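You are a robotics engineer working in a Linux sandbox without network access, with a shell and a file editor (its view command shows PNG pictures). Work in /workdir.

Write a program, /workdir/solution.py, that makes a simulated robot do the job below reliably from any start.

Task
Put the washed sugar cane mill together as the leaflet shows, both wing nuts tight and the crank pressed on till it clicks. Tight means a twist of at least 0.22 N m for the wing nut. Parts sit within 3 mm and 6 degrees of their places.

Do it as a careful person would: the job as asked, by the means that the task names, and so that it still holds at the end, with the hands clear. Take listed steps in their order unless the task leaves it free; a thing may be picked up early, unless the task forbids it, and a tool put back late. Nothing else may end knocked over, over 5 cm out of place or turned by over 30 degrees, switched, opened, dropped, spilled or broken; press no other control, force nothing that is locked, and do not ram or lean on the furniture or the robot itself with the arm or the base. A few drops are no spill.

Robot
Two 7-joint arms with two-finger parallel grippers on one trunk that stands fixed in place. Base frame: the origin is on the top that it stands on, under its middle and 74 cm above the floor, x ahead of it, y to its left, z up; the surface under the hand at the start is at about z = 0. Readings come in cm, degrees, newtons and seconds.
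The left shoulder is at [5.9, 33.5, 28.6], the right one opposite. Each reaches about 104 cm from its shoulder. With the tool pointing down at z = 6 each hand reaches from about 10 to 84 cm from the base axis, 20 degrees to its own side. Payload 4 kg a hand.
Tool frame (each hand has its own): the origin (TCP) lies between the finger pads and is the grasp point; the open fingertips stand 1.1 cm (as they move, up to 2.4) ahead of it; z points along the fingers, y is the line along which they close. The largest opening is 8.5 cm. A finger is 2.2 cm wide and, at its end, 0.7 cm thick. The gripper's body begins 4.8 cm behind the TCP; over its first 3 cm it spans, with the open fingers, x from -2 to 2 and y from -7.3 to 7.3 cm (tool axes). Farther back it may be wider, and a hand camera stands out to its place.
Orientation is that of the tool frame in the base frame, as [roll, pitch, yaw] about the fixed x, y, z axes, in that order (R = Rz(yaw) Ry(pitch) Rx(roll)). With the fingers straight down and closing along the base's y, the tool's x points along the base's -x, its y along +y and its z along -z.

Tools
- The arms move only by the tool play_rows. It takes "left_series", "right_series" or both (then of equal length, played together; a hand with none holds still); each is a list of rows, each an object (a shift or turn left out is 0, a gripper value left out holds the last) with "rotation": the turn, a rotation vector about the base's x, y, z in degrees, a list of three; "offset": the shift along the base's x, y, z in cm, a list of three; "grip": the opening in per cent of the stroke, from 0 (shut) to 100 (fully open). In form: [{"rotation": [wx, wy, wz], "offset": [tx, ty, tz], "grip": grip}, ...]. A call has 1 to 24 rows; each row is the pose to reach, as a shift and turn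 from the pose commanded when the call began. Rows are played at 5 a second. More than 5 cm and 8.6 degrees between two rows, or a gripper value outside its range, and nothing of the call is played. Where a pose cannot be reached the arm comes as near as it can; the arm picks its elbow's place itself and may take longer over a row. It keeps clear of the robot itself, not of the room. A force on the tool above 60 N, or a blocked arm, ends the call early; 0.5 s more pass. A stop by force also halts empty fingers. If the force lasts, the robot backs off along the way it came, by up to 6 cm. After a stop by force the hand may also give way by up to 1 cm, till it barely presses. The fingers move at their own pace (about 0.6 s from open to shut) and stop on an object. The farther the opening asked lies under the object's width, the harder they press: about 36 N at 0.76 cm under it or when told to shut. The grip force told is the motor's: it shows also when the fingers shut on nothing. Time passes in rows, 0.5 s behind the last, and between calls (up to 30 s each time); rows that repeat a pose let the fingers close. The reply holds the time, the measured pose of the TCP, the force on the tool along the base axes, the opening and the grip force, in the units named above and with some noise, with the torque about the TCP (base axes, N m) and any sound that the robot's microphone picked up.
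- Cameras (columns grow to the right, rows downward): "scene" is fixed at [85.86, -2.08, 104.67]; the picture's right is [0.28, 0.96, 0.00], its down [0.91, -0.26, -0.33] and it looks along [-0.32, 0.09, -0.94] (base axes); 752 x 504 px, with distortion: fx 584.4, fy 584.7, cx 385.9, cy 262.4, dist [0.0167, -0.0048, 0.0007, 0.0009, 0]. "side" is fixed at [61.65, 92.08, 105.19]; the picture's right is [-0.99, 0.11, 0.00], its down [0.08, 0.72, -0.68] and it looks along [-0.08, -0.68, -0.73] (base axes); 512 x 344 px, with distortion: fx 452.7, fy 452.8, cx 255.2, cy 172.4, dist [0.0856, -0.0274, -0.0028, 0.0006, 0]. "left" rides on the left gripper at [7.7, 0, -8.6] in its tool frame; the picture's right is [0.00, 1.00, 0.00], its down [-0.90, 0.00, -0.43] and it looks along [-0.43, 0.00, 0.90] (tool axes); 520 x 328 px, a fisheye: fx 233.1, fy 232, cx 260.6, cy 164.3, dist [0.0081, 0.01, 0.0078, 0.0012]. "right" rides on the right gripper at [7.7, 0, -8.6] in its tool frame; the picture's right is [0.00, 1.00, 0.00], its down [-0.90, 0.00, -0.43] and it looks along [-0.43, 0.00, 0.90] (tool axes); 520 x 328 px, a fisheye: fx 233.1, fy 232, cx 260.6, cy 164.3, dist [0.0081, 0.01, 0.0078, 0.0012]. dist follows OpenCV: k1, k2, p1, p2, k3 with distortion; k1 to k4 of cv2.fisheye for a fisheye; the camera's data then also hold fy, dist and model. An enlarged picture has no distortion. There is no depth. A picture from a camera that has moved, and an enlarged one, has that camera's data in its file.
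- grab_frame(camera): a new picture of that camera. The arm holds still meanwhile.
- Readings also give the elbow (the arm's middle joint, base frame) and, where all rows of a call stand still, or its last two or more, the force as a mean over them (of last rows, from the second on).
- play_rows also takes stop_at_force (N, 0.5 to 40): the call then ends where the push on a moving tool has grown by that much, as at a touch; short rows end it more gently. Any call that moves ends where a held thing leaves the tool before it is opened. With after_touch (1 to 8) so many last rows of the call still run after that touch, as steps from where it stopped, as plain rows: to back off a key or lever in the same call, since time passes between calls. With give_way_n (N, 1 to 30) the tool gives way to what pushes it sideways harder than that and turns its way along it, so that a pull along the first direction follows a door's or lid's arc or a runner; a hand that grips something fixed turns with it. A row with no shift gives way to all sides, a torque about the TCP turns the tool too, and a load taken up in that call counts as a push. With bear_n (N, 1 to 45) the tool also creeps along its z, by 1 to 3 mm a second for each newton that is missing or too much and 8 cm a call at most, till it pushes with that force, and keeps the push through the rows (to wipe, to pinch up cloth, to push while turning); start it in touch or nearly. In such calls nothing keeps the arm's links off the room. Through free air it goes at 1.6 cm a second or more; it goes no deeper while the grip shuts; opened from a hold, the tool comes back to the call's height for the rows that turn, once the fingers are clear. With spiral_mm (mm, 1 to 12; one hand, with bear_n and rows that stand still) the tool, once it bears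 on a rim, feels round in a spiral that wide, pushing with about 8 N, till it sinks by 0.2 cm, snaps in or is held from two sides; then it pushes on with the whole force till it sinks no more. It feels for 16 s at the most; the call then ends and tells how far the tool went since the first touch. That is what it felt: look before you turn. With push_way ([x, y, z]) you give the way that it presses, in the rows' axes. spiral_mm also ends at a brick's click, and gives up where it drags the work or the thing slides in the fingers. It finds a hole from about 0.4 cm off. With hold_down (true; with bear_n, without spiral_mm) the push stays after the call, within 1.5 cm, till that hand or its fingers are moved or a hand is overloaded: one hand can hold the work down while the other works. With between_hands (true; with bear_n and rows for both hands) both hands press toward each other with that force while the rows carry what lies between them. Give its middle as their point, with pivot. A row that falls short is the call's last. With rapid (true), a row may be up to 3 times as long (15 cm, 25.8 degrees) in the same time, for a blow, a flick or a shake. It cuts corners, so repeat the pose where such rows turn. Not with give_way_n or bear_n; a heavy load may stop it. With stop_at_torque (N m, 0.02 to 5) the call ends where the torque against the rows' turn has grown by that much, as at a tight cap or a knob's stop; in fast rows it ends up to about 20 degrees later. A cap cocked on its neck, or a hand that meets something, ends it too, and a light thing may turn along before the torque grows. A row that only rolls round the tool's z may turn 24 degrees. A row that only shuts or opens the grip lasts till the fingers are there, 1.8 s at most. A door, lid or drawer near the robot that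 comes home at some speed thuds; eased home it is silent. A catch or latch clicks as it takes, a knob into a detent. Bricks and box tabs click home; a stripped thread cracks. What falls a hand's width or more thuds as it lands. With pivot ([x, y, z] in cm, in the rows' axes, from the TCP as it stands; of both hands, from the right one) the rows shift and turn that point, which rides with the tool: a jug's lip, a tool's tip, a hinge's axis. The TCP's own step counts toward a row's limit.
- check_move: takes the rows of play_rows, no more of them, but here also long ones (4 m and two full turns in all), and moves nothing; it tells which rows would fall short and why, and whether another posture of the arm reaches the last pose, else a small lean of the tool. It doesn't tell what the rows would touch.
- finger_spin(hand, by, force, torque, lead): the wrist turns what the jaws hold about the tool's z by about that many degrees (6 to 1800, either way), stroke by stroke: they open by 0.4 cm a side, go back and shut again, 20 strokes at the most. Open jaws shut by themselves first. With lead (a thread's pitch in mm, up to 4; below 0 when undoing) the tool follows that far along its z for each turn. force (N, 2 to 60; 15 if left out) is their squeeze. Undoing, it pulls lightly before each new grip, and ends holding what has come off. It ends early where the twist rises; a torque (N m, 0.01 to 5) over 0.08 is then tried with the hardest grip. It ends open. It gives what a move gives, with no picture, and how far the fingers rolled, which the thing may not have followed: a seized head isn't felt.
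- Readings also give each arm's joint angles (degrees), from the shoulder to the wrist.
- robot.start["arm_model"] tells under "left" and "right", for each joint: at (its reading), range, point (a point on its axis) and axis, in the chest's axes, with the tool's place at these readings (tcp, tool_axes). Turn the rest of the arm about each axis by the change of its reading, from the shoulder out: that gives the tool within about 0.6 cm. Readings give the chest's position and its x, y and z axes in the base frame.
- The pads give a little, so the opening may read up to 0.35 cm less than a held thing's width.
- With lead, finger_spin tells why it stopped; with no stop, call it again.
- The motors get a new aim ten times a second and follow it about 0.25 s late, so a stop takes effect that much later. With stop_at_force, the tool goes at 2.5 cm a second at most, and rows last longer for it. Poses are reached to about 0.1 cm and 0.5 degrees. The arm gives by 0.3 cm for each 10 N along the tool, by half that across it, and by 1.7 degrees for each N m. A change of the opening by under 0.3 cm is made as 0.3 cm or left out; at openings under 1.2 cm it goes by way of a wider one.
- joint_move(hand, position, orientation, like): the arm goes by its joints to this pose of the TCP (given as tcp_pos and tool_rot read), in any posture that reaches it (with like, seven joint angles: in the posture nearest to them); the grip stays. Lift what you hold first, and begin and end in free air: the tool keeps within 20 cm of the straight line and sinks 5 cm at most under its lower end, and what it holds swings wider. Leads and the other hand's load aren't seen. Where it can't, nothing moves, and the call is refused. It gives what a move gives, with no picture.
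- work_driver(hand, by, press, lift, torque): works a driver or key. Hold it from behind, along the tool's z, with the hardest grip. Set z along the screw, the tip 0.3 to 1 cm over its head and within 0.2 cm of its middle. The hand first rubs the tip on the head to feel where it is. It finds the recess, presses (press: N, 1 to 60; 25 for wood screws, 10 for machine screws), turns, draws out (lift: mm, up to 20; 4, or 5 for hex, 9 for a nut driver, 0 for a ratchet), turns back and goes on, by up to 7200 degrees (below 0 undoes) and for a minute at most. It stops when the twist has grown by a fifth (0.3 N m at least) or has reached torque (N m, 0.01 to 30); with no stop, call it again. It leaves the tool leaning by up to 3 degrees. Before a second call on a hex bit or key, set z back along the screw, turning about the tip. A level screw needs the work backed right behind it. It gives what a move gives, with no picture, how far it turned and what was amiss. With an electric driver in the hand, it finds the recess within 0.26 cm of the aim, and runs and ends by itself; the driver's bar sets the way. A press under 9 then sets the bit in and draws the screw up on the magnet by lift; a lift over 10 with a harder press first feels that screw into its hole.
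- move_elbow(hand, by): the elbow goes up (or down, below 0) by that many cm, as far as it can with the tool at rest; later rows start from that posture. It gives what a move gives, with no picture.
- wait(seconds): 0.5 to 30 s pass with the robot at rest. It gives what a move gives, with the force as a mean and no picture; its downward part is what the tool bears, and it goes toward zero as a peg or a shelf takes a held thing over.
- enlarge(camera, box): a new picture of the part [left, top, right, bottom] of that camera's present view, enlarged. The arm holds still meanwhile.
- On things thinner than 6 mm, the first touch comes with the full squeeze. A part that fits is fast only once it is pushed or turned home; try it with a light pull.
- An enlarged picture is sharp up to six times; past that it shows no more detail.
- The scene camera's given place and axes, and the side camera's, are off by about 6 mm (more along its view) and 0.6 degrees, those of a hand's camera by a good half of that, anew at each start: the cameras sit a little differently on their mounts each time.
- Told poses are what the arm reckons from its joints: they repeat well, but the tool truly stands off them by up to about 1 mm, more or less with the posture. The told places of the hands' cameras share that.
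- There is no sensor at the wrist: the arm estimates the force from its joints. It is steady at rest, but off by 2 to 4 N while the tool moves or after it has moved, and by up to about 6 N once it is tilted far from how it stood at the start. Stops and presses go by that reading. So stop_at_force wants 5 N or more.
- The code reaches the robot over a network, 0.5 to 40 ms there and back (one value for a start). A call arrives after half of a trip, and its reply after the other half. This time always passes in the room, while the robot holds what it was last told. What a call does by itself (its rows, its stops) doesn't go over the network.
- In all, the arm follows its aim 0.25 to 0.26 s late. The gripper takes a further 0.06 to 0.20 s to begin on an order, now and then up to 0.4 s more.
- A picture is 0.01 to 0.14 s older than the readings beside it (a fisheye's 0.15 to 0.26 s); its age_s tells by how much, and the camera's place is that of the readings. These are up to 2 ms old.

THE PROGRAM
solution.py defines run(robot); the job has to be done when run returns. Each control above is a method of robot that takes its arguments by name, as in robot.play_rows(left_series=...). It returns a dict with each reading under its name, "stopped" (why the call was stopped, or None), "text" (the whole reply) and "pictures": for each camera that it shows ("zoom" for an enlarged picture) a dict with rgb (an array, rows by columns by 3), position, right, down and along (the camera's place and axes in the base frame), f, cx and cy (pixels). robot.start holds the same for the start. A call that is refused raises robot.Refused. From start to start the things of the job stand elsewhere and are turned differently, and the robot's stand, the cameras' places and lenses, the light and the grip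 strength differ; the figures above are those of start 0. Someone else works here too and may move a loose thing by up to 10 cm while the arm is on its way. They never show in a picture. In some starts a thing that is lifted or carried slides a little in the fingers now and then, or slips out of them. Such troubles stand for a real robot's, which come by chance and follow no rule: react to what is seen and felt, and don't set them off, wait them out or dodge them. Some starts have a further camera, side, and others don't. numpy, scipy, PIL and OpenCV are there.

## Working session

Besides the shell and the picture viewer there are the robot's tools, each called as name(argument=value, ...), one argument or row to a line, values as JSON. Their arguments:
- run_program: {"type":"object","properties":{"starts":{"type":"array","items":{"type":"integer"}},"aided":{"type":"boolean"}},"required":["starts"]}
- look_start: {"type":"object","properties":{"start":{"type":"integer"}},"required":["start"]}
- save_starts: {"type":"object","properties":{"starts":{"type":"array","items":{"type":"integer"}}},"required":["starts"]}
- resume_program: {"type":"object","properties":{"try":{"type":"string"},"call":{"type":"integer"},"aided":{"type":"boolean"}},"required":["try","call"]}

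Start 0 reads:
time_s: 0.0
left_tcp_pos: [41.87, 18.98, 35.24]
left_tool_rot: [180.0, 0.0, -180.0]
left_wrist_force: [0.0, 0.0, 0.0]
left_wrist_torque: [0.0, 0.0, 0.0]
left_gripper_width: 8.51
left_gripper_force: 0.0
left_joint angles: [-7.1, 13.0, -36.1, 86.0, 7.6, 83.5, 150.8]
left_elbow: [14.89, 34.8, 69.68]
right_tcp_pos: [43.36, -15.34, 30.6]
right_tool_rot: [180.0, 0.0, -180.0]
right_wrist_force: [0.0, 0.0, 0.0]
right_wrist_torque: [0.0, 0.0, 0.0]
right_gripper_width: 8.51
right_gripper_force: 0.0
right_joint angles: [-2.4, 18.8, -37.9, 88.3, 11.8, 76.9, 143.3]
right_elbow: [19.2, -34.22, 68.48]
chest position: [0.01, -0.0, 28.57]
chest axes: [[1.0, 0.0002, 0.0], [-0.0002, 1.0, 0.0], [0.0, 0.0, 1.0]]
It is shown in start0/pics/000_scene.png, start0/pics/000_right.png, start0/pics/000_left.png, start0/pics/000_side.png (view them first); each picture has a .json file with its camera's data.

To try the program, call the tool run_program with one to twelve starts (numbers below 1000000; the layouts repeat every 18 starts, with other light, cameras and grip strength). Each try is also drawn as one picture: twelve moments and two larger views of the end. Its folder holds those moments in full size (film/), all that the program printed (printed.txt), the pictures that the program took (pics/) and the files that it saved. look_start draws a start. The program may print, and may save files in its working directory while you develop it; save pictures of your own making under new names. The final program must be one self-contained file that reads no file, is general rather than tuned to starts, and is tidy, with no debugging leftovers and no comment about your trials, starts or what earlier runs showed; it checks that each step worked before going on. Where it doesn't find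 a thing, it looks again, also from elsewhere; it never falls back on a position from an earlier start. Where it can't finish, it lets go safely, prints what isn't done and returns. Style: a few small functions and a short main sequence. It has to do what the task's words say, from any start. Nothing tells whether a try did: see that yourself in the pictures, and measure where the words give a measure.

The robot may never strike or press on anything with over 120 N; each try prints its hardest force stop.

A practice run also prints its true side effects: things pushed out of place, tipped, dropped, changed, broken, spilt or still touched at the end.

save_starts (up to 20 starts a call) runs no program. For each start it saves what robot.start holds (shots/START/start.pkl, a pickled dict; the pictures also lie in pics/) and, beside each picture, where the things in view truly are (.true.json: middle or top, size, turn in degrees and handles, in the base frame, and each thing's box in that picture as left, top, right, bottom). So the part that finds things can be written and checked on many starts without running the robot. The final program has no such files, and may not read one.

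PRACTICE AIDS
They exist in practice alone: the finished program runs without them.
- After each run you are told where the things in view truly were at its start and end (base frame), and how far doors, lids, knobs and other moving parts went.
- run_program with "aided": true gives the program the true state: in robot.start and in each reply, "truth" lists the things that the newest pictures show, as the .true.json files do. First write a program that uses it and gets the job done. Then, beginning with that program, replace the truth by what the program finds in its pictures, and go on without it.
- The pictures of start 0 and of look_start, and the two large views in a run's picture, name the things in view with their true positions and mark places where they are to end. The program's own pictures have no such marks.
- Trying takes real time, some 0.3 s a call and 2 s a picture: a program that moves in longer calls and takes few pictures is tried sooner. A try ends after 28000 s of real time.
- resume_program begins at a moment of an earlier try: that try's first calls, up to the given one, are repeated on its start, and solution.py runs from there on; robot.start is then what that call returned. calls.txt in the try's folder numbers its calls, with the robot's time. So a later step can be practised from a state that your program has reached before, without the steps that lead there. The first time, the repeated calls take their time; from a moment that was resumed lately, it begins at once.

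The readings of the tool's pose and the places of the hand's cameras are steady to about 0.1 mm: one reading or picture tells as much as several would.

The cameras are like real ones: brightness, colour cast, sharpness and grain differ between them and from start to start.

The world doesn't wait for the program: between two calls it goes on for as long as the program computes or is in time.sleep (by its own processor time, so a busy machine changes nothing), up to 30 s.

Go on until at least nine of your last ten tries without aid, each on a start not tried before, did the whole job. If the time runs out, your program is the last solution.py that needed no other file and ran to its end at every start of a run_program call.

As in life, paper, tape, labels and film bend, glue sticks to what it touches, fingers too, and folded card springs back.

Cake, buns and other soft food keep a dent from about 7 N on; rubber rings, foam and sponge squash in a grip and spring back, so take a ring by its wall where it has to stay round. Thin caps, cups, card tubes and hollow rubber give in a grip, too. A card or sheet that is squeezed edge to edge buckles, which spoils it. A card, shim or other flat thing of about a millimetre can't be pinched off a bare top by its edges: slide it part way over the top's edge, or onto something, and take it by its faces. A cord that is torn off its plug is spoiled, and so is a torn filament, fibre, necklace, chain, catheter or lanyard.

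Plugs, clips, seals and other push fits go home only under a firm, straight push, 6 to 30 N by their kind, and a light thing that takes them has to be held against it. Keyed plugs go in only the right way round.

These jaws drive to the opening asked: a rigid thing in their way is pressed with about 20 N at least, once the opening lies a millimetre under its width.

```bash
cd /workdir; ls -laR . | head -60; nproc; free -g; python3 -c "import sys, numpy, scipy, cv2, PIL; print(sys.version, numpy.__version__, scipy.__version__, cv2.__version__, PIL.__version__)"
```

```text
.:
total 16
drwxr-xr-x  4 agent agent 4096 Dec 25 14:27 .
drwxr-xr-x 22 root  root  4096 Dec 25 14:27 ..
drwxr-xr-x  2 agent agent 4096 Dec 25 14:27 pics
drwxr-xr-x  3 agent agent 4096 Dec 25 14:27 start0

./pics:
total 8
drwxr-xr-x 2 agent agent 4096 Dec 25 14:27 .
drwxr-xr-x 4 agent agent 4096 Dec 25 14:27 ..

./start0:
total 12
drwxr-xr-x 3 agent agent 4096 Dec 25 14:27 .
drwxr-xr-x 4 agent agent 4096 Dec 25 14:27 ..
drwxr-xr-x 2 agent agent 4096 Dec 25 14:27 pics

./start0/pics:
total 1320
drwxr-xr-x 2 agent agent   4096 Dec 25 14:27 .
drwxr-xr-x 3 agent agent   4096 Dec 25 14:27 ..
-rw-r--r-- 1 agent agent    266 Jan  1  1970 000_left.json
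-rw-r--r-- 1 agent agent 301151 Jan  1  1970 000_left.png
-rw-r--r-- 1 agent agent    266 Jan  1  1970 000_right.json
-rw-r--r-- 1 agent agent 262137 Jan  1  1970 000_right.png
-rw-r--r-- 1 agent agent    272 Jan  1  1970 000_scene.json
-rw-r--r-- 1 agent agent 490330 Jan  1  1970 000_scene.png
-rw-r--r-- 1 agent agent    274 Jan  1  1970 000_side.json
-rw-r--r-- 1 agent agent 268197 Jan  1  1970 000_side.png
2
               total        used        free      shared  buff/cache   available
Mem:               3           0           3           0           0           3
Swap:              0           0           0
3.13.15 (main, Aug  5 2026, 12:25:43) [GCC 15.3.0] 2.3.5 1.16.1 4.12.0 12.3.0
```

View /workdir/start0/pics/000_scene.png

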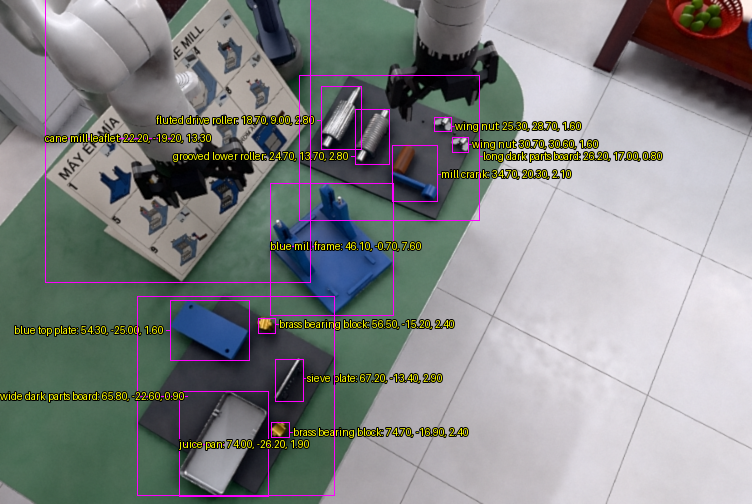

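View /workdir/start0/pics/000_right.png

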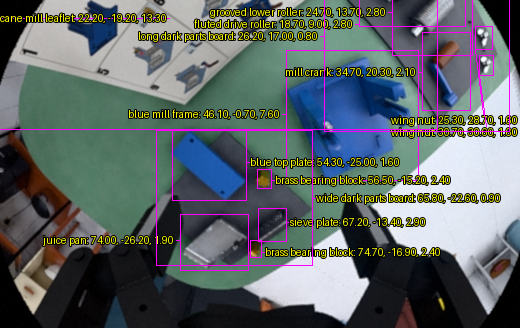

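View /workdir/start0/pics/000_left.png

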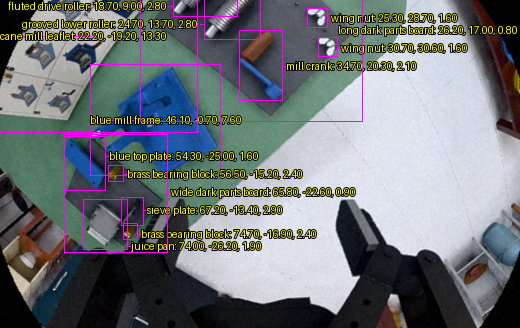

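View /workdir/start0/pics/000_side.png

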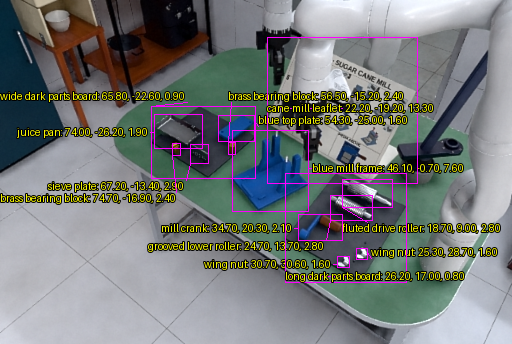

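save_starts(
  starts=[0,1,2,3,4,5,6,7,8,9,10,11,12,13,14,15,16,17],
)

```text
shots/0: start.pkl, pics/000_scene.true.json, pics/000_right.true.json, pics/000_left.true.json, pics/000_side.true.json
shots/1: start.pkl, pics/000_scene.true.json, pics/000_right.true.json, pics/000_left.true.json, pics/000_side.true.json
shots/2: start.pkl, pics/000_scene.true.json, pics/000_right.true.json, pics/000_left.true.json, pics/000_side.true.json
shots/3: start.pkl, pics/000_scene.true.json, pics/000_right.true.json, pics/000_left.true.json, pics/000_side.true.json
shots/4: start.pkl, pics/000_scene.true.json, pics/000_right.true.json, pics/000_left.true.json, pics/000_side.true.json
shots/5: start.pkl, pics/000_scene.true.json, pics/000_right.true.json, pics/000_left.true.json, pics/000_side.true.json
shots/6: start.pkl, pics/000_scene.true.json, pics/000_right.true.json, pics/000_left.true.json, pics/000_side.true.json
shots/7: start.pkl, pics/000_scene.true.json, pics/000_right.true.json, pics/000_left.true.json, pics/000_side.true.json
shots/8: start.pkl, pics/000_scene.true.json, pics/000_right.true.json, pics/000_left.true.json, pics/000_side.true.json
shots/9: start.pkl, pics/000_scene.true.json, pics/000_right.true.json, pics/000_left.true.json, pics/000_side.true.json
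shots/10: start.pkl, pics/000_scene.true.json, pics/000_right.true.json, pics/000_left.true.json, pics/000_side.true.json
shots/11: start.pkl, pics/000_scene.true.json, pics/000_right.true.json, pics/000_left.true.json, pics/000_side.true.json
shots/12: start.pkl, pics/000_scene.true.json, pics/000_right.true.json, pics/000_left.true.json, pics/000_side.true.json
shots/13: start.pkl, pics/000_scene.true.json, pics/000_right.true.json, pics/000_left.true.json, pics/000_side.true.json
shots/14: start.pkl, pics/000_scene.true.json, pics/000_right.true.json, pics/000_left.true.json, pics/000_side.true.json
shots/15: start.pkl, pics/000_scene.true.json, pics/000_right.true.json, pics/000_left.true.json, pics/000_side.true.json
shots/16: start.pkl, pics/000_scene.true.json, pics/000_right.true.json, pics/000_left.true.json, pics/000_side.true.json
shots/17: start.pkl, pics/000_scene.true.json, pics/000_right.true.json, pics/000_left.true.json, pics/000_side.true.json
```

```bash
cd /workdir; cat start0/pics/*.json; ls -R shots | head -40
```

```text
{"position": [34.19, 18.93, 43.88], "right": [0.0004, 1.0, -0.0014], "down": [0.9026, 0.0003, 0.4304], "along": [0.4304, -0.0014, -0.9026], "f": 233.1, "cx": 260.6, "cy": 164.3, "fy": 232.0, "dist": [0.0081, 0.01, 0.0078, 0.0012], "model": "fisheye", "age_s": 0.206}{"position": [35.69, -15.34, 39.3], "right": [0.0004, 1.0, -0.0012], "down": [0.9023, 0.0002, 0.4311], "along": [0.4311, -0.0013, -0.9023], "f": 233.1, "cx": 260.6, "cy": 164.3, "fy": 232.0, "dist": [0.0081, 0.01, 0.0078, 0.0012], "model": "fisheye", "age_s": 0.219}{"position": [85.86, -2.08, 104.67], "right": [0.2791, 0.9603, 0.0], "down": [0.907, -0.2636, -0.3283], "along": [-0.3153, 0.0916, -0.9446], "f": 584.4, "cx": 385.9, "cy": 262.4, "fy": 584.7, "dist": [0.0167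, -0.0048, 0.0007, 0.0009, 0], "model": "radial", "age_s": 0.087}{"position": [61.65, 92.08, 105.19], "right": [-0.9935, 0.1137, 0.0], "down": [0.083, 0.7246, -0.6842], "along": [-0.0778, -0.6798, -0.7293], "f": 452.7, "cx": 255.2, "cy": 172.4, "fy": 452.8, "dist": [0.0856, -0.0274, -0.0028, 0.0006, 0], "model": "radial", "age_s": 0.054}shots:
0
1
10
11
12
13
14
15
16
17
2
3
4
5
6
7
8
9

shots/0:
pics
start.pkl

shots/0/pics:
000_left.json
000_left.png
000_left.true.json
000_right.json
000_right.png
000_right.true.json
000_scene.json
000_scene.png
000_scene.true.json
000_side.json
000_side.png
000_side.true.json

shots/1:
pics
```

```bash
cd /workdir; cat shots/0/pics/000_scene.true.json | python3 -m json.tool --compact | head -c 6000; echo; python3 -c "
import pickle
s=pickle.load(open('shots/0/start.pkl','rb'))
for k,v in s.items():
    if k=='pictures':
        for c,p in v.items(): print(c,{kk:(vv if kk!='rgb' else vv.shape) for kk,vv in p.items()})
    else: print(k,':',v)
"
```

```text
{"time_s":0.0,"things":[{"name":"blue mill frame","centre":[46.1,-0.7,7.6],"size":[15.0,18.5,15.2],"yaw":117.0,"tilt":0,"foot_top_z":[0.0,15.2],"box":[270,183,393,315]},{"name":"juice pan","centre":[74.0,-26.2,1.9],"size":[8.2,15.0,2.2],"yaw":-133.0,"tilt":0,"foot_top_z":[0.8,3.0],"box":[179,391,268,496]},{"name":"sieve plate","centre":[67.2,-13.4,2.9],"size":[7.4,0.3,4.2],"yaw":135.0,"tilt":0,"foot_top_z":[0.8,5.0],"box":[275,359,303,401]},{"name":"grooved lower roller","centre":[24.7,13.7,2.8],"size":[4.0,4.0,12.6],"yaw":-132.0,"tilt":90,"foot_top_z":[0.8,4.8],"box":[355,109,389,164]},{"name":"fluted drive roller","centre":[18.7,9.0,2.8],"size":[4.0,4.0,15.4],"yaw":-131.0,"tilt":90,"foot_top_z":[0.8,4.8],"box":[321,86,361,149]},{"name":"brass bearing block","centre":[74.7,-16.9,2.4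],"size":[1.8,2.4,3.2],"yaw":35.0,"tilt":0,"foot_top_z":[0.8,4.0],"box":[271,422,289,437]},{"name":"brass bearing block","centre":[56.5,-15.2,2.4],"size":[1.8,2.4,3.2],"yaw":155.0,"tilt":0,"foot_top_z":[0.8,4.0],"box":[258,318,275,333]},{"name":"blue top plate","centre":[54.3,-25.0,1.6],"size":[13.2,5.6,2.3],"yaw":46.0,"tilt":4,"foot_top_z":[-0.1,3.3],"box":[170,300,249,360]},{"name":"wing nut","centre":[25.3,28.7,1.6],"size":[3.6,1.6,2.2],"yaw":44.0,"tilt":90,"foot_top_z":[0.8,2.4],"box":[434,117,451,131]},{"name":"wing nut","centre":[30.7,30.6,1.6],"size":[3.6,1.6,2.2],"yaw":38.0,"tilt":90,"foot_top_z":[0.8,2.4],"box":[452,137,468,152]},{"name":"mill crank","centre":[34.7,20.3,2.1],"size":[10.1,2.6,8.6],"yaw":-131.0,"tilt":90,"foot_top_z":[0.8,3.4],"box":[392,145,437,201]},{"name":"cane mill leaflet","centre":[22.2,-19.2,13.3],"size":[42.0,19.3,26.5],"yaw":131.0,"tilt":0,"foot_top_z":[0.0,26.5],"box":[45,-1,310,282]},{"name":"long dark parts board","centre":[26.2,17.0,0.8],"size":[23.0,30.0,1.6],"yaw":139.0,"tilt":0,"foot_top_z":[0.0,1.6],"box":[299,75,479,220]},{"name":"wide dark parts board","centre":[65.8,-22.6,0.9],"size":[26.0,24.0,1.8],"yaw":135.0,"tilt":0,"foot_top_z":[0.0,1.8],"box":[137,296,334,495]}]}

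stopped : None
text : time_s: 0.0
left_tcp_pos: [41.87, 18.98, 35.24]
left_tool_rot: [180.0, 0.0, -180.0]
left_wrist_force: [0.0, 0.0, 0.0]
left_wrist_torque: [0.0, 0.0, 0.0]
left_gripper_width: 8.51
left_gripper_force: 0.0
left_joint angles: [-7.1, 13.0, -36.1, 86.0, 7.6, 83.5, 150.8]
left_elbow: [14.89, 34.8, 69.68]
right_tcp_pos: [43.36, -15.34, 30.6]
right_tool_rot: [180.0, 0.0, -180.0]
right_wrist_force: [0.0, 0.0, 0.0]
right_wrist_torque: [0.0, 0.0, 0.0]
right_gripper_width: 8.51
right_gripper_force: 0.0
right_joint angles: [-2.4, 18.8, -37.9, 88.3, 11.8, 76.9, 143.3]
right_elbow: [19.2, -34.22, 68.48]
chest position: [0.01, -0.0, 28.57]
chest axes: [[1.0, 0.0002, 0.0], [-0.0002, 1.0, 0.0], [0.0, 0.0, 1.0]]
time_s : 0.0
left_tcp_pos : [41.87, 18.98, 35.24]
left_tool_rot : [180.0, 0.0, -180.0]
left_wrist_force : [0.0, 0.0, 0.0]
left_wrist_torque : [0.0, 0.0, 0.0]
left_gripper_width : 8.51
left_gripper_force : 0.0
left_joint angles : [-7.1, 13.0, -36.1, 86.0, 7.6, 83.5, 150.8]
left_elbow : [14.89, 34.8, 69.68]
right_tcp_pos : [43.36, -15.34, 30.6]
right_tool_rot : [180.0, 0.0, -180.0]
right_wrist_force : [0.0, 0.0, 0.0]
right_wrist_torque : [0.0, 0.0, 0.0]
right_gripper_width : 8.51
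right_gripper_force : 0.0
right_joint angles : [-2.4, 18.8, -37.9, 88.3, 11.8, 76.9, 143.3]
right_elbow : [19.2, -34.22, 68.48]
chest position : [0.01, -0.0, 28.57]
chest axes : [[1.0, 0.0002, 0.0], [-0.0002, 1.0, 0.0], [0.0, 0.0, 1.0]]
scene {'position': array([ 85.86,  -2.08, 104.67]), 'right': array([0.2791, 0.9603, 0.    ]), 'down': array([ 0.907 , -0.2636, -0.3283]), 'along': array([-0.3153,  0.0916, -0.9446]), 'f': 584.4, 'cx': 385.9, 'cy': 262.4, 'fy': 584.7, 'dist': array([ 0.0167, -0.0048,  0.0007,  0.0009,  0.    ]), 'model': 'radial', 'age_s': 0.087, 'rgb': (504, 752, 3)}
right {'position': array([ 35.69, -15.34,  39.3 ]), 'right': array([ 4.0e-04,  1.0e+00, -1.2e-03]), 'down': array([9.023e-01, 2.000e-04, 4.311e-01]), 'along': array([ 0.4311, -0.0013, -0.9023]), 'f': 233.1, 'cx': 260.6, 'cy': 164.3, 'fy': 232.0, 'dist': array([0.0081, 0.01  , 0.0078, 0.0012]), 'model': 'fisheye', 'age_s': 0.219, 'rgb': (328, 520, 3)}
left {'position': array([34.19, 18.93, 43.88]), 'right': array([ 4.0e-04,  1.0e+00, -1.4e-03]), 'down': array([9.026e-01, 3.000e-04, 4.304e-01]), 'along': array([ 0.4304, -0.0014, -0.9026]), 'f': 233.1, 'cx': 260.6, 'cy': 164.3, 'fy': 232.0, 'dist': array([0.0081, 0.01  , 0.0078, 0.0012]), 'model': 'fisheye', 'age_s': 0.206, 'rgb': (328, 520, 3)}
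side {'position': array([ 61.65,  92.08, 105.19]), 'right': array([-0.9935,  0.1137,  0.    ]), 'down': array([ 0.083 ,  0.7246, -0.6842]), 'along': array([-0.0778, -0.6798, -0.7293]), 'f': 452.7, 'cx': 255.2, 'cy': 172.4, 'fy': 452.8, 'dist': array([ 0.0856, -0.0274, -0.0028,  0.0006,  0.    ]), 'model': 'radial', 'age_s': 0.054, 'rgb': (344, 512, 3)}
arm_model : {'left': {'at': [-7.13, 12.98, -36.13, 86.04, 7.64, 83.47, 150.81], 'range': [[-175.0, 175.0], [-126.0, 126.0], [-175.0, 175.0], [2.0, 145.0], [-175.0, 175.0], [-117.0, 117.0], [-175.0, 175.0]], 'point': [[6.0, 33.0, -12.83], [5.93, 33.53, 0.0], [10.54, 34.75, 20.5], [14.93, 34.78, 41.09], [32.71, 24.13, 38.81], [41.89, 18.99, 37.6], [41.88, 18.97, 20.86]], 'axis': [[0.0, 0.0, -1.0], [-0.1241, 0.9923, 0.0], [0.2228, 0.0279, 0.9745], [0.4699, 0.8728, -0.1324], [0.8675, -0.4843, -0.1136], [0.4874, 0.8732, -0.0004], [-0.0001, -0.0004, -1.0]], 'slides': [False, False, False, False, False, False, False], 'tcp': [41.88, 18.96, 6.65], 'tool_axes': [[-1.0, -0.0004, 0.0001], [-0.0004, 1.0, -0.0004], [-0.0001, -0.0004, -1.0]]}, 'right': {'at': [-2.38, 18.81, -37.9, 88.33, 11.76, 76.87, 143.3], 'range': [[-175.0, 175.0], [-126.0, 126.0], [-175.0, 175.0], [2.0, 145.0], [-175.0, 175.0], [-117.0, 117.0], [-175.0, 175.0]], 'point': [[6.0, -33.0, -12.83], [5.98, -33.54, 0.0], [12.73, -34.46, 19.92], [19.16, -34.22, 39.96], [35.08, -21.57, 35.36], [43.34, -15.39, 32.96], [43.34, -15.38, 16.21]], 'axis': [[0.0, 0.0, 1.0], [0.0415, 0.9991, 0.0], [-0.3221, 0.0134, -0.9466], [-0.5482, 0.8125, 0.198], [-0.7809, -0.5821, 0.2267], [-0.5978, 0.8017, -0.0005], [-0.0006, 0.0001, 1.0]], 'slides': [False, False, False, False, False, False, False], 'tcp': [43.35, -15.38, 2.01], 'tool_axes': [[-1.0, -0.0003, -0.0006], [-0.0003, 1.0, -0.0001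], [0.0006, -0.0001, -1.0]]}}
```

```bash
cd /workdir; python3 -c "
from PIL import Image
for g in range(3):
    W=Image.new('RGB',(752*2,504*3))
    for i in range(6):
        W.paste(Image.open(f'shots/{g*6+i}/pics/000_scene.png'),((i%2)*752,(i//2)*504))
    W.save(f'/tmp/m{g}.png')
"
```

```text
(no output)
```

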